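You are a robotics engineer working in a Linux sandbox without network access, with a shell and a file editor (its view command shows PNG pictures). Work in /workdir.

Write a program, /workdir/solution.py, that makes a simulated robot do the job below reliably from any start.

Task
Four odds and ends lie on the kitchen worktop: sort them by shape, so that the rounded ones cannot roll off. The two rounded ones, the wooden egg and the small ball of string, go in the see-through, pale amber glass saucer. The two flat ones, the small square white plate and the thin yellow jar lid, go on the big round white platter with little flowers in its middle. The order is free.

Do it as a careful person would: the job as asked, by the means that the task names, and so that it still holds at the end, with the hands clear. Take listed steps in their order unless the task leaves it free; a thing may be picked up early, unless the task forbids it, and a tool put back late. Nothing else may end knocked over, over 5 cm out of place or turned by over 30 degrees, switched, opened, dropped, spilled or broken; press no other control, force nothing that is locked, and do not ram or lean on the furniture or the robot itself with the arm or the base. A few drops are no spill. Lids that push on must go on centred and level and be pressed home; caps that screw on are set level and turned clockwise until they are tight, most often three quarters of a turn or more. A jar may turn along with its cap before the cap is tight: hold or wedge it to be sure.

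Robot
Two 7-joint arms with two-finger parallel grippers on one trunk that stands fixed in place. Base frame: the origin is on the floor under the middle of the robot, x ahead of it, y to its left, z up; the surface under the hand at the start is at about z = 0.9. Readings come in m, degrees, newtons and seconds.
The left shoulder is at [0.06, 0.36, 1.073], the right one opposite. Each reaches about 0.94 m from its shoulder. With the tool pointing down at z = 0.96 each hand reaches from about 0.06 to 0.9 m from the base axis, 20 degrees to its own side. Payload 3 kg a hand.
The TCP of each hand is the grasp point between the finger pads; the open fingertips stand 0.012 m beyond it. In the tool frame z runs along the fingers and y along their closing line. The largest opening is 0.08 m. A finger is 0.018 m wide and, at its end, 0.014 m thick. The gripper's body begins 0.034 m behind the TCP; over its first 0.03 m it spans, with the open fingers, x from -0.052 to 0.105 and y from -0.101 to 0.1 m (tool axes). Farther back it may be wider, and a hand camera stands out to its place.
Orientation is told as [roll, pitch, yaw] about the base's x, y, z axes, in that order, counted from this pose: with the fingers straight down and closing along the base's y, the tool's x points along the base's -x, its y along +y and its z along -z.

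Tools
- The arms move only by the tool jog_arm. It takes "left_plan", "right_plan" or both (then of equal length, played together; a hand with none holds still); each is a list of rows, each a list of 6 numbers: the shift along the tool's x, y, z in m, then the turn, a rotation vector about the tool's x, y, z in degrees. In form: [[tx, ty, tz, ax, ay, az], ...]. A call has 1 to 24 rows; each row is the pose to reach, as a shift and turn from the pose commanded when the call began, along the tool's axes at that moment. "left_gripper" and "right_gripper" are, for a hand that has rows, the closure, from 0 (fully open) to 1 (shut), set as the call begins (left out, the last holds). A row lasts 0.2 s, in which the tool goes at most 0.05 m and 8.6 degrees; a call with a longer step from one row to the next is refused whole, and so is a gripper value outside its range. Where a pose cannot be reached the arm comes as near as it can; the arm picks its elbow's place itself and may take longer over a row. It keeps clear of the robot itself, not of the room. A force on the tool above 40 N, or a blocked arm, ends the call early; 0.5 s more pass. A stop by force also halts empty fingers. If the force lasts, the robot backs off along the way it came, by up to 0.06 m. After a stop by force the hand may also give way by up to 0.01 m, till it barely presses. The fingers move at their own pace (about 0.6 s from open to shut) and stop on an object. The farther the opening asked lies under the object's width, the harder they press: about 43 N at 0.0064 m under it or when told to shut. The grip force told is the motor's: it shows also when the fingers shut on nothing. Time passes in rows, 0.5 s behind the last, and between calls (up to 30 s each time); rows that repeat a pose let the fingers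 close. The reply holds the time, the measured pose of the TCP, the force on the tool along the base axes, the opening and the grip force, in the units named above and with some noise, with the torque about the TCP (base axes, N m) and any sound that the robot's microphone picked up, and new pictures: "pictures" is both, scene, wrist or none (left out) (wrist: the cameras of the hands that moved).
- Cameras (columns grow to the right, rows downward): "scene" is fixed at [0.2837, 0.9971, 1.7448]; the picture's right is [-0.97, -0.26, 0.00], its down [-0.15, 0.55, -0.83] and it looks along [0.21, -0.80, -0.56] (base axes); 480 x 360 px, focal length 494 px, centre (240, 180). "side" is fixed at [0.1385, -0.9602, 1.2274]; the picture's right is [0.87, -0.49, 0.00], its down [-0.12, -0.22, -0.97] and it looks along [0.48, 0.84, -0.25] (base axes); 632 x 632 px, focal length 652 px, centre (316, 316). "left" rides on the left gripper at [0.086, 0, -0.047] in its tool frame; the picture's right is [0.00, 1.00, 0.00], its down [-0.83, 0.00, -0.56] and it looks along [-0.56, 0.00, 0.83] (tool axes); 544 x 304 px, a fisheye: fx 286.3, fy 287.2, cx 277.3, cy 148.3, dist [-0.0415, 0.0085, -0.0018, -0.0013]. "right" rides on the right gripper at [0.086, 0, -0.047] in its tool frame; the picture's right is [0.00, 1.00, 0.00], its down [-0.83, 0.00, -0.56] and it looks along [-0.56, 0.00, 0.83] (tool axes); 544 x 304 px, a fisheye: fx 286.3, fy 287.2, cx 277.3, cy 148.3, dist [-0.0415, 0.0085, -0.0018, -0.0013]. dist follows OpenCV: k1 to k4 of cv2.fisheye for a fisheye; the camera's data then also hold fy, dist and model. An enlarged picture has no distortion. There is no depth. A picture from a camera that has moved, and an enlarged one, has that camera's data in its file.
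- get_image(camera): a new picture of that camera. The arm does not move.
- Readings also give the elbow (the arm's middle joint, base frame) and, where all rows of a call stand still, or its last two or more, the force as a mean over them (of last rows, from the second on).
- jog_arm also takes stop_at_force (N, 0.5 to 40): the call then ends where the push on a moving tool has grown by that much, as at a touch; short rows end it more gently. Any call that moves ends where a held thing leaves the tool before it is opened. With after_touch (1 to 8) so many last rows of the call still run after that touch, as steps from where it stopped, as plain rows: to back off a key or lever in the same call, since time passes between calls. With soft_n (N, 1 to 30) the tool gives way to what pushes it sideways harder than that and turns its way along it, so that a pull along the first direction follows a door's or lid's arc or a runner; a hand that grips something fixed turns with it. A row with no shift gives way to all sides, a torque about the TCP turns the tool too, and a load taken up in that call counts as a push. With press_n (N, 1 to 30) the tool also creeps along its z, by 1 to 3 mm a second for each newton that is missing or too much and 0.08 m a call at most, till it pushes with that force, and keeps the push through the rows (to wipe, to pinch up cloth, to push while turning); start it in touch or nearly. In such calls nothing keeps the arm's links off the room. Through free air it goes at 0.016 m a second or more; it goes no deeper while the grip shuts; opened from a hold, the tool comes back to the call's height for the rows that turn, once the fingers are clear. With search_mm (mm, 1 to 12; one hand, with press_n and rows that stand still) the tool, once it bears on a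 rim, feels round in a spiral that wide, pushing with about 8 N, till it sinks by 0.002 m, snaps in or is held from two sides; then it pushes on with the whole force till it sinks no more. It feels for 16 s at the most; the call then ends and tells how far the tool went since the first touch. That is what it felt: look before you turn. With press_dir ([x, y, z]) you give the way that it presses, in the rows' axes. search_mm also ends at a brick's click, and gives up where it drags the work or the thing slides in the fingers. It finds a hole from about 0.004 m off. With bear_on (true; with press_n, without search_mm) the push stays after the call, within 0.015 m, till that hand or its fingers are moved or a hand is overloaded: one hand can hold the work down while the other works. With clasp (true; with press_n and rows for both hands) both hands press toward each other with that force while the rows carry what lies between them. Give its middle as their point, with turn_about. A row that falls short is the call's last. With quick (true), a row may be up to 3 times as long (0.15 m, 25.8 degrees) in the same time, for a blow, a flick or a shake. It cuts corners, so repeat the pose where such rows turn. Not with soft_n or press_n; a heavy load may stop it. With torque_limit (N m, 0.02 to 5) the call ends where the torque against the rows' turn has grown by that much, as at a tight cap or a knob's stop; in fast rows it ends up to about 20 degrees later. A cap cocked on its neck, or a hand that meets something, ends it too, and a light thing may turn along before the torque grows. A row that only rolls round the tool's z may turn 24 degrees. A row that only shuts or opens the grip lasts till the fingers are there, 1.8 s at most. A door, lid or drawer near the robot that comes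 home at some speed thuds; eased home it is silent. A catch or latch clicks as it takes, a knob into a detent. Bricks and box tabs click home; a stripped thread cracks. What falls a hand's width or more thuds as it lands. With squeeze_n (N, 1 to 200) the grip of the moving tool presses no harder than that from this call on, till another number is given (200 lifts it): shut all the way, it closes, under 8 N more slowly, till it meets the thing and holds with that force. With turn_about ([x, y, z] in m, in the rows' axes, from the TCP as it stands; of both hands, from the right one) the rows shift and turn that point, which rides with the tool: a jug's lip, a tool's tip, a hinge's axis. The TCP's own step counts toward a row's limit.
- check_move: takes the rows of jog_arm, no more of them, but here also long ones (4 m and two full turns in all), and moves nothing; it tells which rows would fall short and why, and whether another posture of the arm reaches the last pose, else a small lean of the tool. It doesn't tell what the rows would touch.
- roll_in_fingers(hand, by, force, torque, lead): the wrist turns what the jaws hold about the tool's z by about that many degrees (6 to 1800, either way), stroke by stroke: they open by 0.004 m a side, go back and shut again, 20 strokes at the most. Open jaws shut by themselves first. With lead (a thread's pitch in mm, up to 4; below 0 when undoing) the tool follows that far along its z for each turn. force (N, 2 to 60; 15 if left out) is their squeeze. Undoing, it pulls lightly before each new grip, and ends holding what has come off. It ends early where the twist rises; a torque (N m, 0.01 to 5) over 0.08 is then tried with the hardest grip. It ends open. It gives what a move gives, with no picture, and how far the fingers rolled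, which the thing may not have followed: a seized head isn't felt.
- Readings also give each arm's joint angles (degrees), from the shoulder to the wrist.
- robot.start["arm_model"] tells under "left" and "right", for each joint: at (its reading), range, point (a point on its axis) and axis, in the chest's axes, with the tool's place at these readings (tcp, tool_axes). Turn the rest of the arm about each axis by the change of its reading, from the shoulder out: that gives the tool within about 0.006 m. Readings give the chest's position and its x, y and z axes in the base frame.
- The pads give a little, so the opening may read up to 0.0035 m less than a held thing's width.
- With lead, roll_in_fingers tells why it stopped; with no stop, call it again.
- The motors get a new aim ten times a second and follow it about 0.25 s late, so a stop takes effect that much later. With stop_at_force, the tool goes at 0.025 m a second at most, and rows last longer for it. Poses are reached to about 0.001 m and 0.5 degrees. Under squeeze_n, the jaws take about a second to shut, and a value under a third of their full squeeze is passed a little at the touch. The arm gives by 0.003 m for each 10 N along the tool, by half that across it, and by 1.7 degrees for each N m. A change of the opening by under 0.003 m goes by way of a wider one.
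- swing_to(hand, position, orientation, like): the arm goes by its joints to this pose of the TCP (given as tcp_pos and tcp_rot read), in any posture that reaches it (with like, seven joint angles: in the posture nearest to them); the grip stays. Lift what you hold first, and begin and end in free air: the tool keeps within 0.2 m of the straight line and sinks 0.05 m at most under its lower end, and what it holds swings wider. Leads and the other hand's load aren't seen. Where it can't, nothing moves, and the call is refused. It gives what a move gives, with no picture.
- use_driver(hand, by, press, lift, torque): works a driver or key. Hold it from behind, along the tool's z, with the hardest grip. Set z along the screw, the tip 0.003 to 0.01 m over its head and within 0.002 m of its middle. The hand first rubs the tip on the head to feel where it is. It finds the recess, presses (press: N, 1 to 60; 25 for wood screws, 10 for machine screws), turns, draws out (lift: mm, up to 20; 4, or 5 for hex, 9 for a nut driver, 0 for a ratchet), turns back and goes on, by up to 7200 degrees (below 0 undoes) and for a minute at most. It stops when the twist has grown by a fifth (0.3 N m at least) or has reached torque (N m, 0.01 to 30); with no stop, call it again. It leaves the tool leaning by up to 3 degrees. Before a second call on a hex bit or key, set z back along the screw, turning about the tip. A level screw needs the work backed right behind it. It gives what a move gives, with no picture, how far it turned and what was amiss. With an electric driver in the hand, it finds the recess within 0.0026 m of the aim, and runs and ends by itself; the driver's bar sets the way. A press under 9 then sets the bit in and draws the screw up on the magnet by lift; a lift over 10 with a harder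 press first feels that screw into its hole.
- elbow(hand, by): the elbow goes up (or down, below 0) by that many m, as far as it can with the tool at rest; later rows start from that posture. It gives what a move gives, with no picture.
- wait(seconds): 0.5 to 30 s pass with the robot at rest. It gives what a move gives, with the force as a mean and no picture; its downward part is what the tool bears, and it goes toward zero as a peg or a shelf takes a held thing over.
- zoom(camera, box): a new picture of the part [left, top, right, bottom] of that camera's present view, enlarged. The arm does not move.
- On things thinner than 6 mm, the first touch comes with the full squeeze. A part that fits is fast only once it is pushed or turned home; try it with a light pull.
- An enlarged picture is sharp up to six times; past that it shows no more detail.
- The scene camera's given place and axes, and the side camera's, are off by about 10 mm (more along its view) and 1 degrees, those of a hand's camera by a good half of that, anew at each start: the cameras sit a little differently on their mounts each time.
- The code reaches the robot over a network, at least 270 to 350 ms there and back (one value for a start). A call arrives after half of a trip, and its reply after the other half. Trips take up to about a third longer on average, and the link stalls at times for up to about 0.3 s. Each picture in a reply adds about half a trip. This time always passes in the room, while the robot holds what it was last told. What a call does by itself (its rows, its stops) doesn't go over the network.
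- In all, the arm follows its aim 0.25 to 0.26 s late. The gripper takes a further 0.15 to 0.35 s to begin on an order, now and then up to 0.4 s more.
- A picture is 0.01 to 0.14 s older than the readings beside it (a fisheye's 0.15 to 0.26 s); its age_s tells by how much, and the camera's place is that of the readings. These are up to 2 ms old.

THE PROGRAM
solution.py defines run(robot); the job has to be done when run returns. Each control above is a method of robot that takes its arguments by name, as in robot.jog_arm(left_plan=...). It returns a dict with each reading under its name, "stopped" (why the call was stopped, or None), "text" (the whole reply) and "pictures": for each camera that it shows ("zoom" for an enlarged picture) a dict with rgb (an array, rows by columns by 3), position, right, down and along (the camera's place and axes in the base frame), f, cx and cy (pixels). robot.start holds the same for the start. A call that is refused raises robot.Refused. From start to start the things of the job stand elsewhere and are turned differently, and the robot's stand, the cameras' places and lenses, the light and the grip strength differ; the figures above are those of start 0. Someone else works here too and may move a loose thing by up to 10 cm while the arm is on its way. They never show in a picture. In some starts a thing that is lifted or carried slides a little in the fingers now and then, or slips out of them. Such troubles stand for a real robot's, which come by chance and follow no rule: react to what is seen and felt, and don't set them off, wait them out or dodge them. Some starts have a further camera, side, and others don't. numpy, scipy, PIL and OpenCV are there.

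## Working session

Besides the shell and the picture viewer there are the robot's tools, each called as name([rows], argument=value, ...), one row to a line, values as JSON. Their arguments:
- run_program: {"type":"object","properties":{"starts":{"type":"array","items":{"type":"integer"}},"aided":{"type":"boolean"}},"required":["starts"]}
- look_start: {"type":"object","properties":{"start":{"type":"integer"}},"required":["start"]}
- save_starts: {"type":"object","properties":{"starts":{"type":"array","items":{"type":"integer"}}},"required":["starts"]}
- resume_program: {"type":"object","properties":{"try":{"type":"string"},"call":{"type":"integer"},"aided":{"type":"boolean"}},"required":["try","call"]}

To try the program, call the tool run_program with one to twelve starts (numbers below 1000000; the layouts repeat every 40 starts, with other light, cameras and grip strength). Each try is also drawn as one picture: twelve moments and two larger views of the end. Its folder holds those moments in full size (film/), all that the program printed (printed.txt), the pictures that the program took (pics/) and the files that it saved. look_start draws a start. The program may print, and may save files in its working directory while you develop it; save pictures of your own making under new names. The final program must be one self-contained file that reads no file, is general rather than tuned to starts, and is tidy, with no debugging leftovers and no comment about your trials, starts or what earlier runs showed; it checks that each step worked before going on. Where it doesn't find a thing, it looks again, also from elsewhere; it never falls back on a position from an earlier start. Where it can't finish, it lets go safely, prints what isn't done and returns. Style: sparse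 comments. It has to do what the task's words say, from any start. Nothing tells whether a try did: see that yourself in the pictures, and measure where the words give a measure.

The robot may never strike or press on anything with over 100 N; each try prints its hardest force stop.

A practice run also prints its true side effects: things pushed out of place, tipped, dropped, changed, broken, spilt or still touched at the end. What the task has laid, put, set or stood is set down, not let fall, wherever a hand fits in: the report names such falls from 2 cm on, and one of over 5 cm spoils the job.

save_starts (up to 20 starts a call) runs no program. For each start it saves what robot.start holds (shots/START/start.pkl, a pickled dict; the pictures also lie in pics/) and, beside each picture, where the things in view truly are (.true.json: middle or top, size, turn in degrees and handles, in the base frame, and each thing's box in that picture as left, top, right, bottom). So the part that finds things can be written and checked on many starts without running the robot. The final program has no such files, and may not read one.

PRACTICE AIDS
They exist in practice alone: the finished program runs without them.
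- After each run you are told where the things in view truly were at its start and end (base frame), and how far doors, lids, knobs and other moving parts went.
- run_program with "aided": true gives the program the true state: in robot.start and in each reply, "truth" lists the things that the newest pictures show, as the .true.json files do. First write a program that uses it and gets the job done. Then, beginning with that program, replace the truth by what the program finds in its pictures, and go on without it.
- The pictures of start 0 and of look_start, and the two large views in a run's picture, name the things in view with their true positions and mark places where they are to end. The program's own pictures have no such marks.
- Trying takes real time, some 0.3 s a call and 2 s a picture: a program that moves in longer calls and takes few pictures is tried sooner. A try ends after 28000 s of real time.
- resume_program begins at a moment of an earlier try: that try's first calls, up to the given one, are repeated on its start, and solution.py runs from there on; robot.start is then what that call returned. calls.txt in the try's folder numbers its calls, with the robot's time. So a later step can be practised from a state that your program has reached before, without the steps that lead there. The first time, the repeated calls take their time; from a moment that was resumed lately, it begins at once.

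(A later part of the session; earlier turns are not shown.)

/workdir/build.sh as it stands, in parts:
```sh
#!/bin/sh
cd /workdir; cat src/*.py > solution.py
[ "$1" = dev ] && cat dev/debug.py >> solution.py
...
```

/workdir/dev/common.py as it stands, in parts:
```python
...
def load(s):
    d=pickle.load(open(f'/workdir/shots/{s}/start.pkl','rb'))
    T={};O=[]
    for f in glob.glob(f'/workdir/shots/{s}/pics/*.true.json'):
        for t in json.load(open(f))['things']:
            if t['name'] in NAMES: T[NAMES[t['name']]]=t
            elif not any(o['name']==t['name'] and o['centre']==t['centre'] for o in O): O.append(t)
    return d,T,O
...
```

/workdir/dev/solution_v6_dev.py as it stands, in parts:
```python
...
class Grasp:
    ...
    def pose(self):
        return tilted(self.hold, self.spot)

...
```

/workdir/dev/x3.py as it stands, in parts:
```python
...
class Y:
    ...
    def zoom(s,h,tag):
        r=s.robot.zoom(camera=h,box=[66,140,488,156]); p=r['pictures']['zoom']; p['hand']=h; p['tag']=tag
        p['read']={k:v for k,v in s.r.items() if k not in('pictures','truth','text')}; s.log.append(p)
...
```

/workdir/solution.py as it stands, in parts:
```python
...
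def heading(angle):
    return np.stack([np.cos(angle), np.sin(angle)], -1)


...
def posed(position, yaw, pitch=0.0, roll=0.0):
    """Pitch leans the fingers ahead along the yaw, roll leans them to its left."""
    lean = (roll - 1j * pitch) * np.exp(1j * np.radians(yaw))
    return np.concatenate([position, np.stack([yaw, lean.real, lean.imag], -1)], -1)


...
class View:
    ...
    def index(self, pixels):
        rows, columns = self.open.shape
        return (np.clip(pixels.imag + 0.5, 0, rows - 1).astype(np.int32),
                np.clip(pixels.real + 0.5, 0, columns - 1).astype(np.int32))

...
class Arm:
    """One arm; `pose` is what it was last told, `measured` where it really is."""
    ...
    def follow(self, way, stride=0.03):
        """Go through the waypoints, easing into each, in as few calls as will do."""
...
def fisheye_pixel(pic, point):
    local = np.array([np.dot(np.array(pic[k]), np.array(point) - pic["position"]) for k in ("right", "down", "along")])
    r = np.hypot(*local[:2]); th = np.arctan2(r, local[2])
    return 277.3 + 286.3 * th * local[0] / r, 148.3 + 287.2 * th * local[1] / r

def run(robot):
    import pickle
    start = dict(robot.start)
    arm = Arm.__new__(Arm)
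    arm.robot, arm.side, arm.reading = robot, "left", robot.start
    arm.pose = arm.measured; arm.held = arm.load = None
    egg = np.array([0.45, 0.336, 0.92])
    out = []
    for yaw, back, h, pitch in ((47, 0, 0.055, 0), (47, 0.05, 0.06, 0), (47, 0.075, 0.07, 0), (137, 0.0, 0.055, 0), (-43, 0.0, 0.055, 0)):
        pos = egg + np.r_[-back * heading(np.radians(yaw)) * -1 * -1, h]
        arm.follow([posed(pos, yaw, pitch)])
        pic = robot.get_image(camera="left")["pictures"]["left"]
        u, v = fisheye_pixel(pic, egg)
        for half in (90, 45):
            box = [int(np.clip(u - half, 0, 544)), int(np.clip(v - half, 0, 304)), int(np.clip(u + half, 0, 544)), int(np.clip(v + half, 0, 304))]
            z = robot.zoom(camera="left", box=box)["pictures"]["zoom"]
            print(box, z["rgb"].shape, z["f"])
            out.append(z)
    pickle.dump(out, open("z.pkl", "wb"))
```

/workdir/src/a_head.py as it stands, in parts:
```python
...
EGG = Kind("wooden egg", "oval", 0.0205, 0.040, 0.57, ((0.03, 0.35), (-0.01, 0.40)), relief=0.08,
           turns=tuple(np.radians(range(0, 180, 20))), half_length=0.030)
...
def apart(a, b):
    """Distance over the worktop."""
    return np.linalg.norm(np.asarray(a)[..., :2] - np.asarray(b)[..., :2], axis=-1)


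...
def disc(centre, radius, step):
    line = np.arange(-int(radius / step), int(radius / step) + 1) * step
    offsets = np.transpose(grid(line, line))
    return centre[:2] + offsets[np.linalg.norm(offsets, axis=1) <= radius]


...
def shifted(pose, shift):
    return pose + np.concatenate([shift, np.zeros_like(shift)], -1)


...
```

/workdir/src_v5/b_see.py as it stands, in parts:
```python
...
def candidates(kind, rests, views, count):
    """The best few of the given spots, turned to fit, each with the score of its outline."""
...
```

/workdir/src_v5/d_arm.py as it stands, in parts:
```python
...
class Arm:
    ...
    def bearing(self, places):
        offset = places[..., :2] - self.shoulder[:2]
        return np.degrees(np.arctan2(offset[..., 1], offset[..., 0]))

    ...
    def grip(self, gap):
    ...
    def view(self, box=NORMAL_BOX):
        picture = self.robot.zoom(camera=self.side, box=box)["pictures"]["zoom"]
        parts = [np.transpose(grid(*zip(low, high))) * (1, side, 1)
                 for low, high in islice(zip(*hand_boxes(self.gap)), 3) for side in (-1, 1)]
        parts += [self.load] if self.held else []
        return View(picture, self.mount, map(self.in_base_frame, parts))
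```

resume_program(try="014_start41", call=120, aided=true)

```text
start 41: the program ran to its end; ended at 274 s after 21 calls; force stops 0; side effects: none; picture: runs/015_start41/film.png
truly, at the start (base frame, m): darning egg middle [0.45, 0.336, 0.92], turned 136.0 degrees; amber glass saucer middle [0.382, 0.467, 0.911], turned -52.0 degrees; small ball of kitchen string middle [0.711, 0.428, 0.921], turned -96.0 degrees; pulp tray middle [0.573, 0.276, 0.905], turned -135.0 degrees; floral cake platter middle [0.8, 0.194, 0.911], turned -135.0 degrees; spare jar lid middle [0.315, 0.638, 0.905], turned -170.0 degrees; murex shell middle [0.596, 0.618, 0.963], turned -73.0 degrees; wicker table mat middle [0.59, 0.64, 0.904], turned -135.0 degrees; washing machine programme dial middle [0.35, 0.413, 0.772], turned to -0.0 degrees (shut 0.0, open 210.0); washing machine temperature dial middle [0.283, 0.48, 0.774], turned to -0.0 degrees (shut 0.0, open 210.0); washing machine spin dial middle [0.23, 0.533, 0.774], turned to -0.0 degrees (shut 0.0, open 90.0); dishwasher programme dial middle [0.685, 0.078, 0.782], turned to 0.0 degrees (shut 0.0, open 210.0); dishwasher start button middle [0.451, 0.318, 0.755], slid to -0.0 (shut 0.0, open 0.004); cheese cube middle [0.156, 0.778, 0.919], turned -153.0 degrees; upturned steel saucepan middle [0.836, -0.102, 0.962], turned -159.0 degrees; cheese cube middle [0.191, 0.813, 0.919], turned -126.0 degrees
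truly, at the end (base frame, m): darning egg middle [0.45, 0.336, 0.92], turned 136.0 degrees; amber glass saucer middle [0.382, 0.467, 0.911], turned -52.0 degrees; small ball of kitchen string middle [0.711, 0.428, 0.921], turned -96.0 degrees; pulp tray middle [0.799, 0.15, 0.911], turned -92.0 degrees; floral cake platter middle [0.8, 0.194, 0.911], turned -135.0 degrees; spare jar lid middle [0.798, 0.254, 0.911], turned -95.0 degrees; dishwasher load dial middle [0.487, 0.276, 0.768], turned to 0.0 degrees (shut 0.0, open 90.0); dishwasher start button middle [0.451, 0.318, 0.755], slid to -0.0 (shut 0.0, open 0.004); washing machine programme dial middle [0.35, 0.413, 0.772], turned to -0.0 degrees (shut 0.0, open 210.0); washing machine temperature dial middle [0.283, 0.48, 0.774], turned to -0.0 degrees (shut 0.0, open 210.0); murex shell middle [0.596, 0.618, 0.963], turned -73.0 degrees; wicker table mat middle [0.59, 0.64, 0.904], turned -135.0 degrees; washing machine spin dial middle [0.23, 0.533, 0.774], turned to -0.0 degrees (shut 0.0, open 90.0); dishwasher programme dial middle [0.685, 0.078, 0.782], turned to 0.0 degrees (shut 0.0, open 210.0); washing machine start button middle [0.177, 0.592, 0.772], slid to -0.0 (shut 0.0, open 0.004); red jar lid middle [0.834, 0.516, 0.911], turned -135.0 degrees
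truly, parts that move: washing machine programme dial turns from 0 (shut) to 210 (open) degrees: -0 at the start, -0 to -0 on the way, -0 at the end; washing machine temperature dial turns from 0 (shut) to 210 (open) degrees: -0 at the start, -0 to -0 on the way, -0 at the end; washing machine spin dial turns from 0 (shut) to 90 (open) degrees: -0 at the start, -0 to -0 on the way, -0 at the end; dishwasher programme dial turns from 0 (shut) to 210 (open) degrees: 0 at the start, 0 to 0 on the way, 0 at the end; dishwasher start button slides from 0 (shut) to 4 (open) mm: -0 at the start, -0 to -0 on the way, -0 at the end; right tilt-out flap turns from 0 (shut) to 40 (open) degrees: -0 at the start, -0 to -0 on the way, -0 at the end; dishwasher load dial turns from 0 (shut) to 90 (open) degrees: 0 at the start, 0 to 0 on the way, 0 at the end; left tilt-out flap turns from 0 (shut) to 40 (open) degrees: -0 at the start, -0 to -0 on the way, -0 at the end
[187, 89, 367, 269] (544, 544, 3) 773.8
[232, 134, 322, 224] (544, 544, 3) 1669.2
[188, 143, 368, 304] (544, 544, 3) 733.5
[233, 188, 323, 278] (544, 544, 3) 1530.1
[185, 157, 365, 304] (544, 544, 3) 734.0
[230, 202, 320, 292] (544, 544, 3) 1468.0
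[186, 87, 366, 267] (544, 544, 3) 775.8
[231, 132, 321, 222] (544, 544, 3) 1671.6
[187, 85, 367, 265] (544, 544, 3) 777.9
[232, 130, 322, 220] (544, 544, 3) 1674.0
```

```bash
cd /workdir; python3 - <<'E'
import pickle,cv2,numpy as np
Z=pickle.load(open('runs/015_start41/z.pkl','rb'))
ims=[Z[i]['rgb'] for i in (0,1,6)]
def enh(im):
    g=np.log(np.float32(im).mean(2)+10); g=cv2.GaussianBlur(g,(0,0),2.0)
    d=g-cv2.GaussianBlur(g,(0,0),14)
    return np.uint8(np.clip(128+4000*d,0,255))[...,None].repeat(3,2)
out=np.vstack([np.hstack(ims),np.hstack([enh(i) for i in ims])])
cv2.imwrite('view/eggzoom.png',cv2.resize(out,None,fx=.8,fy=.8,interpolation=cv2.INTER_AREA)[...,::-1])
E
```

```text
(no output)
```

View /workdir/view/eggzoom.png

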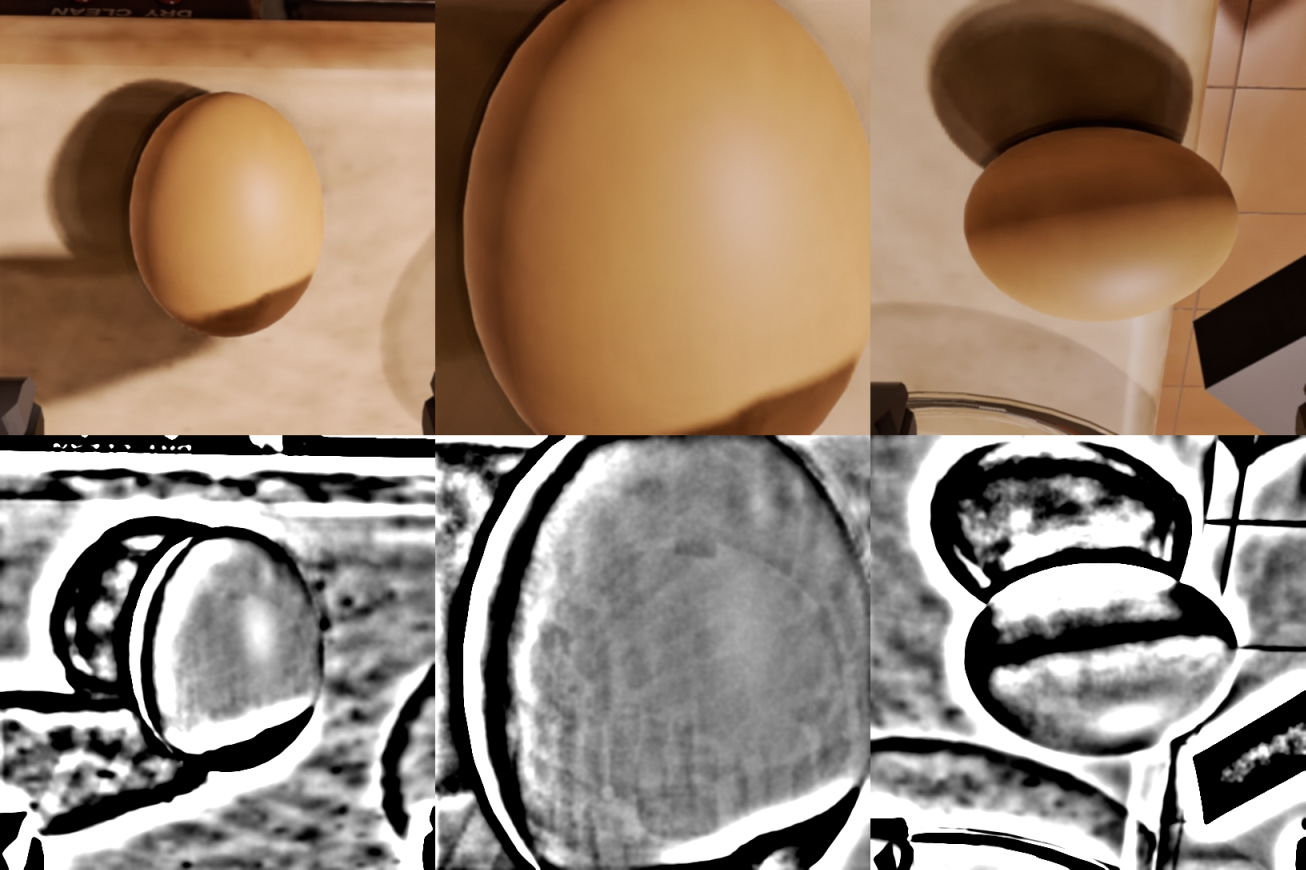

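```bash
cd /workdir; grep -E "^pick|^let_go|detect egg|SETBACK" runs/012_start45/trace.txt | sed 's/ tint \[[^]]*\]//' | cut -c1-130; python3 - <<'E'
import pickle
for r in ('012_start45','014_start41','011_start53'):
    L=pickle.load(open(f'/workdir/runs/{r}/log.pkl','rb'))
    last=None
    for i,v in enumerate(L['views']):
        t=v['truth'].get('darning egg')
        if t and (t['centre'],t['tilt'],t['yaw'])!=last:
            last=(t['centre'],t['tilt'],t['yaw']); print(r,i,v['call'],last,t['size'],t['foot_top_z'])
E
```

```text
  detect egg v[0, 3, 4, 6, 8, 10] 0.67 [0.758, -0.236] | 0.45 [0.639, 0.095] err [-5.0, 0.0] 9.6s
pick @43 t94.6 right square plate [0.649, -0.212, 0.918] [0.0, 0.0, 0.0] gap 0.026 clear 0.025
pick @72 t156.1 right yellow lid [0.657, 0.102, 0.914] [38.0, 0.0, 0.0] gap 0.080 clear 0.022
  detect egg v[30, 31] 0.78 [0.762, -0.236] | 0.33 [0.731, -0.116] err [-1.0, -0.0] 2.0s
pick @108 t235.0 right wooden egg [0.762, -0.236, 0.922] [-5.0, 0.0, 0.0] gap 0.061 clear 0.025
  detect egg* v[32] 0.98 [0.762, -0.236] | 0.30 [0.81, -0.274] err [-1.0, 0.0] 0.7s
let_go @114 t248.7 
SETBACK the right arm did not get through: stopped in row 11 (right hand): the held thing left the tool; the commanded pose is now
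  detect egg v[33, 34] 0.30 [0.847, -0.081] | 0.26 [0.83, -0.041] err [146.0, 185.0] 1.7s
  detect egg v[33, 34] 0.30 [0.847, -0.081] | 0.26 [0.83, -0.041] err [146.0, 186.0] 2.1s
  detect egg v[35, 36] 0.33 [0.845, -0.078] | 0.30 [0.831, -0.013] err [144.0, 188.0] 1.7s
  detect egg v[35, 36] 0.68 [0.699, -0.265] | 0.38 [0.92, -0.239] err [-2.0, 1.0] 2.5s
  detect egg v[37, 38] 0.81 [0.701, -0.267] | 0.26 [0.746, -0.394] err [-0.0, -1.0] 1.7s
pick @133 t289.6 right wooden egg [0.701, -0.267, 0.922] [-39.0, 0.0, 0.0] gap 0.061 clear 0.025
  detect egg* v[39] 1.08 [0.7, -0.266] | 0.35 [0.72, -0.293] err [-1.0, -0.0] 0.5s
SETBACK the right arm did not get through: stopped in row 6 (right hand): the held thing left the tool; the commanded pose is now 
let_go @137 t299.4 
pick @146 t314.0 right ball of string [0.915, -0.238, 0.923] [8.0, 3.0, -24.0] gap 0.059 clear 0.009
  detect egg v[46, 47] 0.83 [0.713, -0.252] | 0.26 [0.738, -0.395] err [0.0, -1.0] 2.3s
pick @171 t365.6 right wooden egg [0.713, -0.252, 0.922] [-5.0, 0.0, 0.0] gap 0.061 clear 0.025
  detect egg* v[48] 1.06 [0.713, -0.251] | 0.32 [0.706, -0.304] err [0.0, -0.0] 0.8s
let_go @177 t379.1 
SETBACK the right arm did not get through: stopped in row 14 (right hand): the held thing left the tool; the commanded pose is now
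  detect egg v[49, 50] 0.62 [0.718, -0.056] | 0.29 [0.787, -0.143] err [-3.0, 1.0] 2.3s
  detect egg* v[53, 54] 0.94 [0.718, -0.056] | 0.29 [0.832, -0.031] err [-3.0, 1.0] 1.4s
012_start45 0 1 ([0.763, -0.236, 0.92], 0, -97.0) [0.042, 0.06, 0.04] [0.9, 0.94]
012_start45 33 118 ([0.701, -0.266, 0.92], 90, 135.0) [0.042, 0.06, 0.04] [0.892, 0.949]
012_start45 40 141 ([0.713, -0.251, 0.92], 127, 100.0) [0.042, 0.06, 0.04] [0.885, 0.955]
012_start45 49 181 ([0.721, -0.057, 0.925], 90, 154.0) [0.042, 0.06, 0.04] [0.897, 0.954]
014_start41 0 1 ([0.45, 0.336, 0.92], 0, 136.0) [0.042, 0.06, 0.04] [0.9, 0.94]
014_start41 38 130 ([0.44, 0.364, 0.92], 53, 159.0) [0.042, 0.06, 0.04] [0.885, 0.955]
014_start41 43 147 ([0.373, 0.473, 0.968], 58, 173.0) [0.042, 0.06, 0.04] [0.932, 1.005]
014_start41 44 153 ([0.375, 0.482, 0.925], 53, 138.0) [0.042, 0.06, 0.04] [0.89, 0.96]
011_start53 0 1 ([0.71, -0.223, 0.92], 0, 176.0) [0.042, 0.06, 0.04] [0.9, 0.94]
011_start53 41 165 ([0.632, -0.19, 0.92], 53, 11.0) [0.042, 0.06, 0.04] [0.885, 0.955]
011_start53 48 187 ([0.616, -0.034, 0.967], 51, -5.0) [0.042, 0.06, 0.04] [0.932, 1.002]
011_start53 49 193 ([0.616, -0.034, 0.925], 53, -5.0) [0.042, 0.06, 0.04] [0.89, 0.96]
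```

```bash
cd /workdir; python3 - <<'E'
s=open('solution.py').read()
s=s[:s.index('def run(robot):')]+'''def run(robot):
    import pickle
    arm = Arm.__new__(Arm)
    arm.robot, arm.side, arm.reading = robot, "right", robot.start
    arm.pose = arm.measured; arm.held = arm.load = None
    egg = np.array([0.713, -0.251, 0.92])
    out = []
    for yaw, back, h, pitch in ((-5, 0, 0.055, 0), (-5, 0.06, 0.06, 0), (85, 0.0, 0.055, 0), (40, 0.0, 0.055, 0), (-50, 0.0, 0.055, 0), (-95, 0.0, 0.055, 0)):
        pos = egg + np.r_[-back * heading(np.radians(yaw)) * -1 * -1, h]
        arm.follow([posed(pos, yaw, pitch)])
        pic = robot.get_image(camera="right")["pictures"]["right"]
        u, v = fisheye_pixel(pic, egg)
        for half in (70,):
            box = [int(np.clip(u - half, 0, 544)), int(np.clip(v - half, 0, 304)), int(np.clip(u + half, 0, 544)), int(np.clip(v + half, 0, 304))]
            z = robot.zoom(camera="right", box=box)["pictures"]["zoom"]
            out.append(z)
    pickle.dump(out, open("z.pkl", "wb"))
'''
open('solution.py','w').write(s)
E
```

```text
(no output)
```

resume_program(try="012_start45", call=171)

```text
start 45: the program ran to its end; ended at 386 s after 18 calls; force stops 0; side effects: darning egg tipped; picture: runs/016_start45/film.png
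truly, at the start (base frame, m): darning egg middle [0.763, -0.236, 0.92], turned -97.0 degrees; amber glass saucer middle [0.67, -0.05, 0.911], turned -9.0 degrees; small ball of kitchen string middle [0.919, -0.237, 0.921], turned -101.0 degrees; pulp tray middle [0.65, -0.26, 0.905], turned -180.0 degrees; floral cake platter middle [0.753, -0.478, 0.911], turned -180.0 degrees; spare jar lid middle [0.657, 0.104, 0.905], turned -108.0 degrees; washing machine temperature dial middle [0.589, 0.089, 0.774], turned to -0.0 degrees (shut 0.0, open 210.0)
truly, at the end (base frame, m): darning egg middle [0.73, -0.213, 0.92], turned 48.0 degrees; amber glass saucer middle [0.725, -0.053, 0.911], turned -7.0 degrees; small ball of kitchen string middle [0.911, -0.284, 0.92], turned -170.0 degrees; pulp tray middle [0.752, -0.516, 0.911], turned 180.0 degrees; floral cake platter middle [0.753, -0.478, 0.911], turned 180.0 degrees; spare jar lid middle [0.752, -0.419, 0.911], turned -63.0 degrees; dishwasher load dial middle [0.589, -0.199, 0.768], turned to 0.0 degrees (shut 0.0, open 90.0); dishwasher start button middle [0.594, -0.144, 0.755], slid to -0.0 (shut 0.0, open 0.004); red jar lid middle [1.005, -0.275, 0.911], turned -180.0 degrees; murex shell middle [0.908, -0.034, 0.963], turned -118.0 degrees; wicker table mat middle [0.92, -0.015, 0.904], turned -180.0 degrees; dishwasher programme dial middle [0.589, -0.479, 0.782], turned to 0.0 degrees (shut 0.0, open 210.0); washing machine programme dial middle [0.589, -0.006, 0.772], turned to -0.0 degrees (shut 0.0, open 210.0); small glass jar middle [1.048, -0.416, 0.936], turned -180.0 degrees; kitchen roll middle [1.048, -0.416, 1.082], turned 180.0 degrees; washing machine temperature dial middle [0.589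, 0.089, 0.774], turned to -0.0 degrees (shut 0.0, open 210.0)
truly, parts that move: washing machine temperature dial turns from 0 (shut) to 210 (open) degrees: -0 at the start, -0 to -0 on the way, -0 at the end; left tilt-out flap turns from 0 (shut) to 40 (open) degrees: -0 at the start, -0 to -0 on the way, -0 at the end; washing machine spin dial turns from 0 (shut) to 90 (open) degrees: -0 at the start, -0 to -0 on the way, -0 at the end; cheese grater crank turns from 0 (shut) to 360 (open) degrees: -0.1 at the start, -0.1 to -0.1 on the way, -0.1 at the end; washing machine start button slides from 0 (shut) to 4 (open) mm: -0 at the start, -0 to -0 on the way, -0 at the end; detergent drawer slides from 0 (shut) to 150 (open) mm: 0 at the start, 0 to 0 on the way, 0 at the end; dishwasher programme dial turns from 0 (shut) to 210 (open) degrees: 0 at the start, 0 to 0 on the way, 0 at the end; dishwasher load dial turns from 0 (shut) to 90 (open) degrees: 0 at the start, 0 to 0 on the way, 0 at the end
```

```bash
cd /workdir; python3 - <<'E'
import pickle,cv2,numpy as np
Z=pickle.load(open('runs/016_start45/z.pkl','rb'))
ims=[z['rgb'] for z in Z]
out=np.vstack([np.hstack(ims[:3]),np.hstack(ims[3:])])
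cv2.imwrite('view/eggzoom.png',cv2.resize(out,None,fx=.7,fy=.7,interpolation=cv2.INTER_AREA)[...,::-1])
E
```

```text
(no output)
```

View /workdir/view/eggzoom.png

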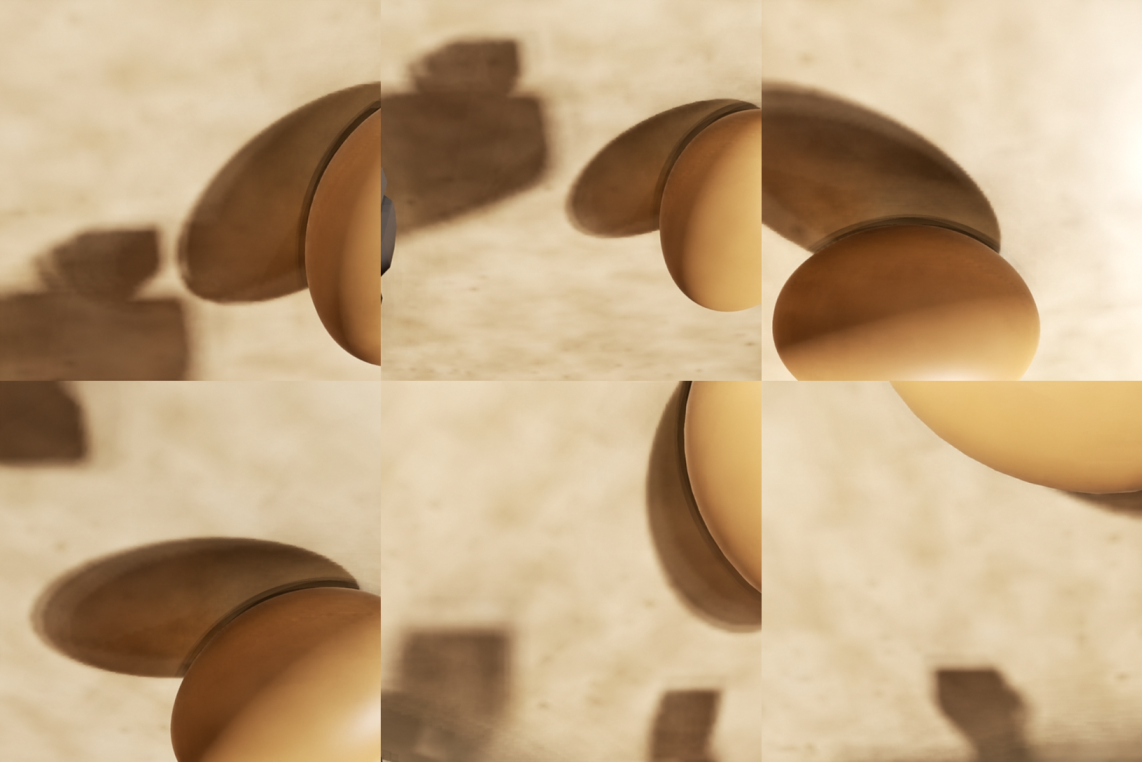

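```bash
cd /workdir; sed -i 's/egg = np.array(\[0.713, -0.251, 0.92\])/egg = np.array([0.73, -0.213, 0.92])/; s/(-50, 0.0, 0.055, 0), (-95, 0.0, 0.055, 0))/(-50, 0.0, 0.055, 0), (-95, 0.0, 0.055, 0))/' solution.py
```

```text
(no output)
```

resume_program(try="012_start45", call=171, aided=true)

```text
start 45: the program ran to its end; ended at 386 s after 18 calls; force stops 0; side effects: darning egg tipped; picture: runs/017_start45/film.png
truly, at the start (base frame, m): darning egg middle [0.763, -0.236, 0.92], turned -97.0 degrees; amber glass saucer middle [0.67, -0.05, 0.911], turned -9.0 degrees; small ball of kitchen string middle [0.919, -0.237, 0.921], turned -101.0 degrees; pulp tray middle [0.65, -0.26, 0.905], turned -180.0 degrees; floral cake platter middle [0.753, -0.478, 0.911], turned -180.0 degrees; spare jar lid middle [0.657, 0.104, 0.905], turned -108.0 degrees; washing machine temperature dial middle [0.589, 0.089, 0.774], turned to -0.0 degrees (shut 0.0, open 210.0)
truly, at the end (base frame, m): darning egg middle [0.73, -0.213, 0.92], turned 48.0 degrees; amber glass saucer middle [0.725, -0.053, 0.911], turned -7.0 degrees; small ball of kitchen string middle [0.911, -0.284, 0.92], turned -170.0 degrees; pulp tray middle [0.752, -0.516, 0.911], turned 180.0 degrees; floral cake platter middle [0.753, -0.478, 0.911], turned 180.0 degrees; spare jar lid middle [0.752, -0.419, 0.911], turned -63.0 degrees; dishwasher load dial middle [0.589, -0.199, 0.768], turned to 0.0 degrees (shut 0.0, open 90.0); murex shell middle [0.908, -0.034, 0.963], turned -118.0 degrees; dishwasher start button middle [0.594, -0.144, 0.755], slid to -0.0 (shut 0.0, open 0.004); wicker table mat middle [0.92, -0.015, 0.904], turned -180.0 degrees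; red jar lid middle [1.005, -0.275, 0.911], turned -180.0 degrees; washing machine programme dial middle [0.589, -0.006, 0.772], turned to -0.0 degrees (shut 0.0, open 210.0); dishwasher programme dial middle [0.589, -0.479, 0.782], turned to 0.0 degrees (shut 0.0, open 210.0); small glass jar middle [1.048, -0.416, 0.936], turned -180.0 degrees; washing machine temperature dial middle [0.589, 0.089, 0.774], turned to -0.0 degrees (shut 0.0, open 210.0); kitchen roll middle [1.048, -0.416, 1.082], turned 180.0 degrees
truly, parts that move: washing machine temperature dial turns from 0 (shut) to 210 (open) degrees: -0 at the start, -0 to -0 on the way, -0 at the end; dishwasher load dial turns from 0 (shut) to 90 (open) degrees: 0 at the start, 0 to 0 on the way, 0 at the end; dishwasher start button slides from 0 (shut) to 4 (open) mm: -0 at the start, -0 to -0 on the way, -0 at the end; dishwasher programme dial turns from 0 (shut) to 210 (open) degrees: 0 at the start, 0 to 0 on the way, 0 at the end; washing machine programme dial turns from 0 (shut) to 210 (open) degrees: -0 at the start, -0 to -0 on the way, -0 at the end; washing machine spin dial turns from 0 (shut) to 90 (open) degrees: -0 at the start, -0 to -0 on the way, -0 at the end
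```

```bash
cd /workdir; python3 - <<'E'
import pickle,cv2,numpy as np
Z=pickle.load(open('runs/017_start45/z.pkl','rb'))
ims=[z['rgb'] for z in Z]
out=np.vstack([np.hstack(ims[:3]),np.hstack(ims[3:])])
cv2.imwrite('view/eggzoom.png',cv2.resize(out,None,fx=.7,fy=.7,interpolation=cv2.INTER_AREA)[...,::-1])
print([t for t in Z[0].keys()])
E
cp dev/solution_v6_dev.py solution.py; grep -h -A3 "darning" runs/017_start45/pics/*.true.json 2>/dev/null | cut -c1-200 | tail -1
```

```text
['position', 'right', 'down', 'along', 'f', 'cx', 'cy', 'age_s', 'rgb']
```

View /workdir/view/eggzoom.png

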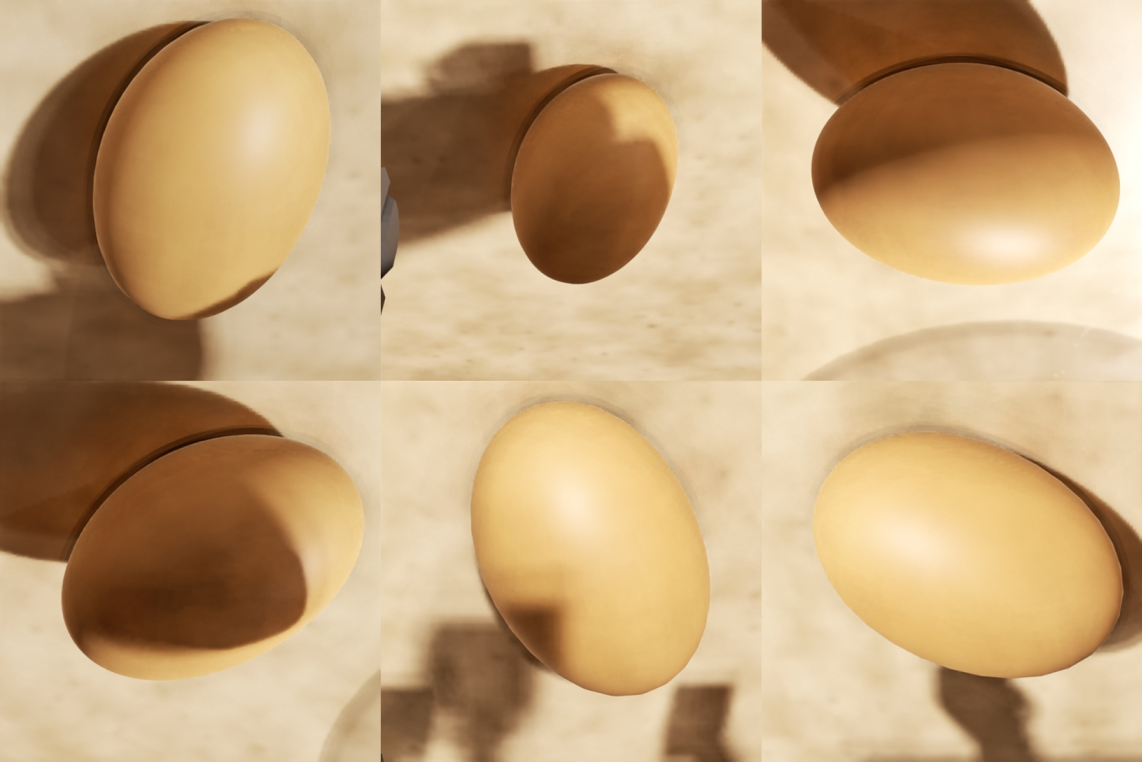

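```bash
cd /workdir; python3 - <<'E'
import json,glob,numpy as np
for s in range(40):
    T={}
    for f in glob.glob(f'shots/{s}/pics/*.true.json'):
        for t in json.load(open(f))['things']:
            if 'size' in t and t['centre'][2]>0.89: T[t['name']+str(t['centre'])]=t
    g=lambda n:next((np.array(t['centre']) for t in T.values() if t['name']==n),None)
    sa,e,b=g('amber glass saucer'),g('darning egg'),g('small ball of kitchen string')
    if sa is None or e is None or b is None: continue
    tall=[(round(float(np.linalg.norm(np.array(t['centre'])[:2]-sa[:2])),2),t['name'][:8]) for t in T.values() if t['name'] not in('amber glass saucer','darning egg','small ball of kitchen string')]
    dial=[t['centre'] for f in glob.glob(f'shots/{s}/pics/*.true.json') for t in json.load(open(f))['things'] if 'dial' in t['name']]
    print(s,sa[:2],e[:2],b[:2],sorted(tall)[:3],'front',min([d[0] for d in dial] or [0]))
E
```

```text
0 [ 0.606 -0.021] [ 0.78  -0.189] [ 0.911 -0.317] [(0.19, 'pulp tra'), (0.25, 'murex sh'), (0.32, 'spare ja')] front 0.539
1 [0.382 0.467] [0.45  0.336] [0.711 0.428] [(0.18, 'spare ja'), (0.26, 'murex sh'), (0.27, 'pulp tra')] front 0.23
2 [ 0.626 -0.01 ] [ 0.778 -0.207] [ 0.895 -0.313] [(0.19, 'pulp tra'), (0.23, 'murex sh'), (0.25, 'wicker t')] front 0.539
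3 [ 0.6  -0.06] [ 0.761 -0.202] [ 0.834 -0.192] [(0.15, 'pulp tra'), (0.27, 'murex sh'), (0.27, 'spare ja')] front 0.539
4 [0.609 0.001] [ 0.735 -0.214] [ 0.837 -0.215] [(0.22, 'pulp tra'), (0.25, 'murex sh'), (0.26, 'wicker t')] front 0.539
5 [ 0.67 -0.05] [ 0.763 -0.236] [ 0.919 -0.237] [(0.15, 'spare ja'), (0.21, 'pulp tra'), (0.24, 'murex sh')] front 0.589
6 [ 0.612 -0.043] [ 0.702 -0.216] [ 0.891 -0.35 ] [(0.17, 'pulp tra'), (0.18, 'spare ja'), (0.25, 'murex sh')] front 0.539
7 [ 0.609 -0.024] [ 0.722 -0.209] [ 0.801 -0.189] [(0.19, 'pulp tra'), (0.25, 'murex sh'), (0.26, 'spare ja')] front 0.539
8 [ 0.633 -0.063] [ 0.85  -0.218] [ 0.899 -0.342] [(0.15, 'pulp tra'), (0.24, 'murex sh'), (0.26, 'wicker t')] front 0.539
9 [ 0.633 -0.113] [ 0.698 -0.251] [ 0.87  -0.232] [(0.15, 'pulp tra'), (0.36, 'spare ja'), (0.37, 'floral c')] front 0.539
10 [ 0.66 -0.02] [ 0.757 -0.226] [ 0.922 -0.142] [(0.2, 'murex sh'), (0.2, 'pulp tra'), (0.22, 'wicker t')] front 0.539
11 [ 0.683 -0.113] [ 0.948 -0.366] [ 0.917 -0.246] [(0.15, 'pulp tra'), (0.24, 'murex sh'), (0.28, 'spare ja')] front 0.589
12 [ 0.598 -0.021] [ 0.711 -0.231] [ 0.873 -0.211] [(0.16, 'spare ja'), (0.19, 'pulp tra'), (0.26, 'murex sh')] front 0.539
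13 [ 0.606 -0.056] [ 0.71  -0.223] [ 0.865 -0.196] [(0.15, 'pulp tra'), (0.33, 'spare ja'), (0.38, 'floral c')] front 0.539
14 [0.619 0.024] [ 0.696 -0.193] [ 0.827 -0.148] [(0.24, 'murex sh'), (0.24, 'pulp tra'), (0.25, 'wicker t')] front 0.539
15 [ 0.633 -0.063] [ 0.701 -0.224] [ 0.863 -0.211] [(0.15, 'pulp tra'), (0.24, 'murex sh'), (0.24, 'spare ja')] front 0.539
16 [ 0.62  -0.061] [ 0.75  -0.202] [ 0.907 -0.321] [(0.15, 'pulp tra'), (0.25, 'murex sh'), (0.27, 'wicker t')] front 0.539
17 [0.636 0.023] [ 0.73 -0.25] [ 0.831 -0.194] [(0.23, 'murex sh'), (0.23, 'spare ja'), (0.24, 'wicker t')] front 0.539
18 [ 0.633 -0.113] [ 0.701 -0.236] [ 0.793 -0.22 ] [(0.15, 'pulp tra'), (0.15, 'spare ja'), (0.37, 'floral c')] front 0.539
19 [ 0.683 -0.113] [ 0.783 -0.282] [ 0.843 -0.195] [(0.15, 'pulp tra'), (0.18, 'spare ja'), (0.37, 'floral c')] front 0.589
20 [ 0.633 -0.063] [ 0.692 -0.246] [ 0.796 -0.222] [(0.15, 'pulp tra'), (0.36, 'spare ja'), (0.37, 'floral c')] front 0.539
21 [ 0.659 -0.033] [ 0.701 -0.231] [ 0.782 -0.182] [(0.19, 'pulp tra'), (0.2, 'murex sh'), (0.22, 'wicker t')] front 0.539
22 [ 0.633 -0.063] [ 0.905 -0.316] [ 0.78  -0.216] [(0.16, 'pulp tra'), (0.18, 'spare ja'), (0.24, 'murex sh')] front 0.539
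23 [ 0.652 -0.034] [ 0.775 -0.218] [ 0.906 -0.233] [(0.18, 'pulp tra'), (0.23, 'spare ja'), (0.26, 'murex sh')] front 0.589
24 [0.324 0.526] [0.578 0.324] [0.624 0.403] [(0.18, 'pulp tra'), (0.2, 'spare ja'), (0.27, 'murex sh')] front 0.248
25 [ 0.633 -0.063] [ 0.708 -0.192] [ 0.787 -0.156] [(0.15, 'pulp tra'), (0.24, 'murex sh'), (0.26, 'wicker t')] front 0.539
26 [ 0.633 -0.063] [ 0.743 -0.22 ] [ 0.823 -0.198] [(0.15, 'pulp tra'), (0.18, 'spare ja'), (0.24, 'murex sh')] front 0.539
27 [ 0.633 -0.113] [ 0.738 -0.276] [ 0.86 -0.27] [(0.15, 'pulp tra'), (0.24, 'murex sh'), (0.26, 'wicker t')] front 0.539
28 [0.658 0.053] [ 0.777 -0.228] [ 0.722 -0.098] [(0.19, 'spare ja'), (0.25, 'murex sh'), (0.26, 'pulp tra')] front 0.589
29 [ 0.633 -0.063] [ 0.71  -0.232] [ 0.861 -0.202] [(0.15, 'pulp tra'), (0.19, 'spare ja'), (0.24, 'murex sh')] front 0.539
30 [ 0.633 -0.063] [ 0.693 -0.229] [ 0.84  -0.179] [(0.15, 'pulp tra'), (0.24, 'murex sh'), (0.36, 'spare ja')] front 0.539
31 [ 0.651 -0.048] [ 0.713 -0.22 ] [ 0.846 -0.191] [(0.17, 'pulp tra'), (0.22, 'murex sh'), (0.23, 'wicker t')] front 0.539
32 [0.684 0.069] [ 0.802 -0.213] [ 0.923 -0.155] [(0.25, 'spare ja'), (0.28, 'pulp tra'), (0.37, 'cheese c')] front 0.589
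33 [ 0.602 -0.025] [ 0.706 -0.255] [ 0.858 -0.291] [(0.22, 'spare ja'), (0.24, 'pulp tra'), (0.26, 'murex sh')] front 0.539
34 [ 0.683 -0.113] [ 0.758 -0.276] [ 0.859 -0.264] [(0.15, 'pulp tra'), (0.27, 'spare ja'), (0.37, 'floral c')] front 0.589
35 [ 0.683 -0.063] [ 0.847 -0.148] [ 0.886 -0.232] [(0.15, 'pulp tra'), (0.24, 'murex sh'), (0.35, 'spare ja')] front 0.589
36 [0.616 0.048] [ 0.689 -0.22 ] [ 0.834 -0.145] [(0.24, 'murex sh'), (0.26, 'pulp tra'), (0.28, 'spare ja')] front 0.539
37 [0.323 0.566] [0.561 0.437] [0.508 0.489] [(0.2, 'spare ja'), (0.25, 'murex sh'), (0.26, 'wicker t')] front 0
38 [ 0.621 -0.098] [ 0.718 -0.274] [ 0.78  -0.202] [(0.16, 'pulp tra'), (0.27, 'spare ja'), (0.39, 'floral c')] front 0.539
39 [ 0.652 -0.016] [ 0.767 -0.23 ] [ 0.854 -0.171] [(0.2, 'pulp tra'), (0.21, 'murex sh'), (0.21, 'spare ja')] front 0.539
```

```bash
cd /workdir; mkdir -p dev/exp; cat > dev/exp/drop.py <<'E'

def run(robot):
    arm = Arm(robot, "right")
    T = {}
    def see(r):
        for t in r.get("truth") or []: T[t["name"]] = t
    see(robot.start)
    def truth():
        see(robot.get_image(camera="scene"))
        return T[NAME]
    def near_yaw(a, period):
        b = arm.bearing(np.array(T[NAME]["centre"])) + 30
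        return (a - b + period / 2) % period - period / 2 + b
    truth()
    for height, lengthwise, r in CONFIGS:
        t = T[NAME]; c = np.array(t["centre"])
        if c[2] < 0.88 or apart(c, arm.shoulder) > 0.83: print("lost", c); return
        arm.follow([posed(np.r_[arm.pose[:2], 1.0], arm.pose[3]), posed(c + [0, 0, 0.06], near_yaw(arm.pose[3], 360))])
        arm.grip(0.07)
        rests = np.array([[*(c[:2] + d), c[2] - 0.02, 0, 0, 0] for d in disc(np.zeros(2), 0.012, 0.003)])
        spot, score = candidates(EGG, rests, [arm.view()], 1)[0]
        yaw = near_yaw(np.degrees(spot[3]), 180)
        arm.follow([posed(c + [0, 0, 0.06], yaw), posed(c - [0, 0, 0.003], yaw)], stride=0.015)
        arm.grip(0); gap = arm.gap
        s = np.array(T["amber glass saucer"]["centre"])
        z = 0.9 + height + 0.017
        want = DIRECTION if lengthwise else DIRECTION - 90
        try:
            arm.follow([posed(np.r_[c[:2], 0.965], yaw), posed(np.r_[s[:2] + r * heading(np.radians(DIRECTION)), 0.965], want), posed(np.r_[s[:2] + r * heading(np.radians(DIRECTION)), z], want)], stride=0.02)
        except Setback as e:
            print("slip"); robot.wait(seconds=2); truth(); continue
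        at = arm.pose[:2].copy()
        arm.reading = robot.jog_arm(right_plan=[[0] * 6] * 14, right_gripper=0.0, pictures="none")
        arm.follow([shifted(arm.pose, np.array([0, 0, 0.06]))])
        before = t["tilt"]; t = truth()
        d = np.array(t["centre"][:2]) - at; u = heading(np.radians(DIRECTION))
        print(f"h{height*1000:.0f} {'L' if lengthwise else 'B'} r{r*1000:.0f} g{gap*1000:.0f} tilt {before}>{t['tilt']} out {d@u*1000:.0f} side {np.cross(u,d)*1000:.0f}")
E
cat src/a_head.py src/b_see.py src/c_room.py src/d_arm.py dev/exp/drop.py > solution.py; cat >> solution.py <<'E'
NAME = "darning egg"; DIRECTION = 60
CONFIGS = [(h, l, r) for l in (True, False) for h in (0.034, 0.046) for r in (0.04, 0.05, 0.06, 0.07, 0.078, 0.086, 0.094, 0.102)]
E
```

```text
(no output)
```

run_program(starts=[20], aided=true)

```text
start 20: the program ran to its end; ended at 168 s after 75 calls; force stops 0; side effects: darning egg tipped; picture: runs/018_start20/film.png
truly, at the start (base frame, m): darning egg middle [0.692, -0.246, 0.92], turned -90.0 degrees; amber glass saucer middle [0.633, -0.063, 0.911], turned 180.0 degrees; small ball of kitchen string middle [0.796, -0.222, 0.921], turned -140.0 degrees; pulp tray middle [0.6, -0.21, 0.905], turned 180.0 degrees; floral cake platter middle [0.703, -0.428, 0.911], turned 180.0 degrees; spare jar lid middle [0.561, 0.293, 0.905], turned -9.0 degrees; washing machine programme dial middle [0.539, 0.044, 0.772], turned to -0.0 degrees (shut 0.0, open 210.0); washing machine temperature dial middle [0.539, 0.139, 0.774], turned to -0.0 degrees (shut 0.0, open 210.0); upturned steel saucepan middle [0.519, -0.663, 0.962], turned 156.0 degrees; washing machine spin dial middle [0.539, 0.214, 0.774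], turned to -0.0 degrees (shut 0.0, open 90.0)
truly, at the end (base frame, m): darning egg middle [0.768, 0.124, 0.92], turned 57.0 degrees; amber glass saucer middle [0.64, -0.066, 0.911], turned -158.0 degrees; small ball of kitchen string middle [0.796, -0.222, 0.921], turned -140.0 degrees; pulp tray middle [0.6, -0.21, 0.905], turned 180.0 degrees; floral cake platter middle [0.699, -0.425, 0.911], turned 177.0 degrees; spare jar lid middle [0.561, 0.293, 0.905], turned -9.0 degrees; murex shell middle [0.858, 0.015, 0.963], turned -118.0 degrees; wicker table mat middle [0.87, 0.035, 0.904], turned 180.0 degrees; washing machine programme dial middle [0.539, 0.044, 0.772], turned to -0.0 degrees (shut 0.0, open 210.0); washing machine temperature dial middle [0.539, 0.139, 0.774], turned to -0.0 degrees (shut 0.0, open 210.0); dishwasher start button middle [0.544, -0.094, 0.755], slid to -0.0 (shut 0.0, open 0.004); dishwasher load dial middle [0.539, -0.149, 0.768], turned to 0.0 degrees (shut 0.0, open 90.0); washing machine spin dial middle [0.539, 0.214, 0.774], turned to -0.0 degrees (shut 0.0, open 90.0); red jar lid middle [0.955, -0.225, 0.911], turned 180.0 degrees; wooden cutlery tray middle [1.058, -0.024, 0.942], turned 180.0 degrees; washing machine start button middle [0.544, 0.294, 0.772], slid to -0.0 (shut 0.0, open 0.004)
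truly, parts that move: washing machine programme dial turns from 0 (shut) to 210 (open) degrees: -0 at the start, -0 to -0 on the way, -0 at the end; washing machine temperature dial turns from 0 (shut) to 210 (open) degrees: -0 at the start, -0 to -0 on the way, -0 at the end; washing machine spin dial turns from 0 (shut) to 90 (open) degrees: -0 at the start, -0 to -0 on the way, -0 at the end; dishwasher load dial turns from 0 (shut) to 90 (open) degrees: 0 at the start, 0 to 0 on the way, 0 at the end; dishwasher start button slides from 0 (shut) to 4 (open) mm: -0 at the start, -0 to -0 on the way, -0 at the end; dishwasher programme dial turns from 0 (shut) to 210 (open) degrees: 0 at the start, 0 to 0 on the way, 0 at the end; washing machine start button slides from 0 (shut) to 4 (open) mm: -0 at the start, -0 to -0 on the way, -0 at the end
h34 L r40 g41 tilt 0>0 out -6 side -0
h34 L r50 g41 tilt 0>53 out -16 side -19
h34 L r60 g42 tilt 53>58 out -22 side 9
h34 L r70 g42 tilt 58>90 out -45 side -17
h34 L r78 g40 tilt 90>90 out -30 side 0
h34 L r86 g40 tilt 90>90 out 81 side 45
h34 L r94 g40 tilt 90>53 out 9 side 18
h34 L r102 g43 tilt 53>53 out 133 side -18
lost [0.768 0.124 0.92 ]
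```

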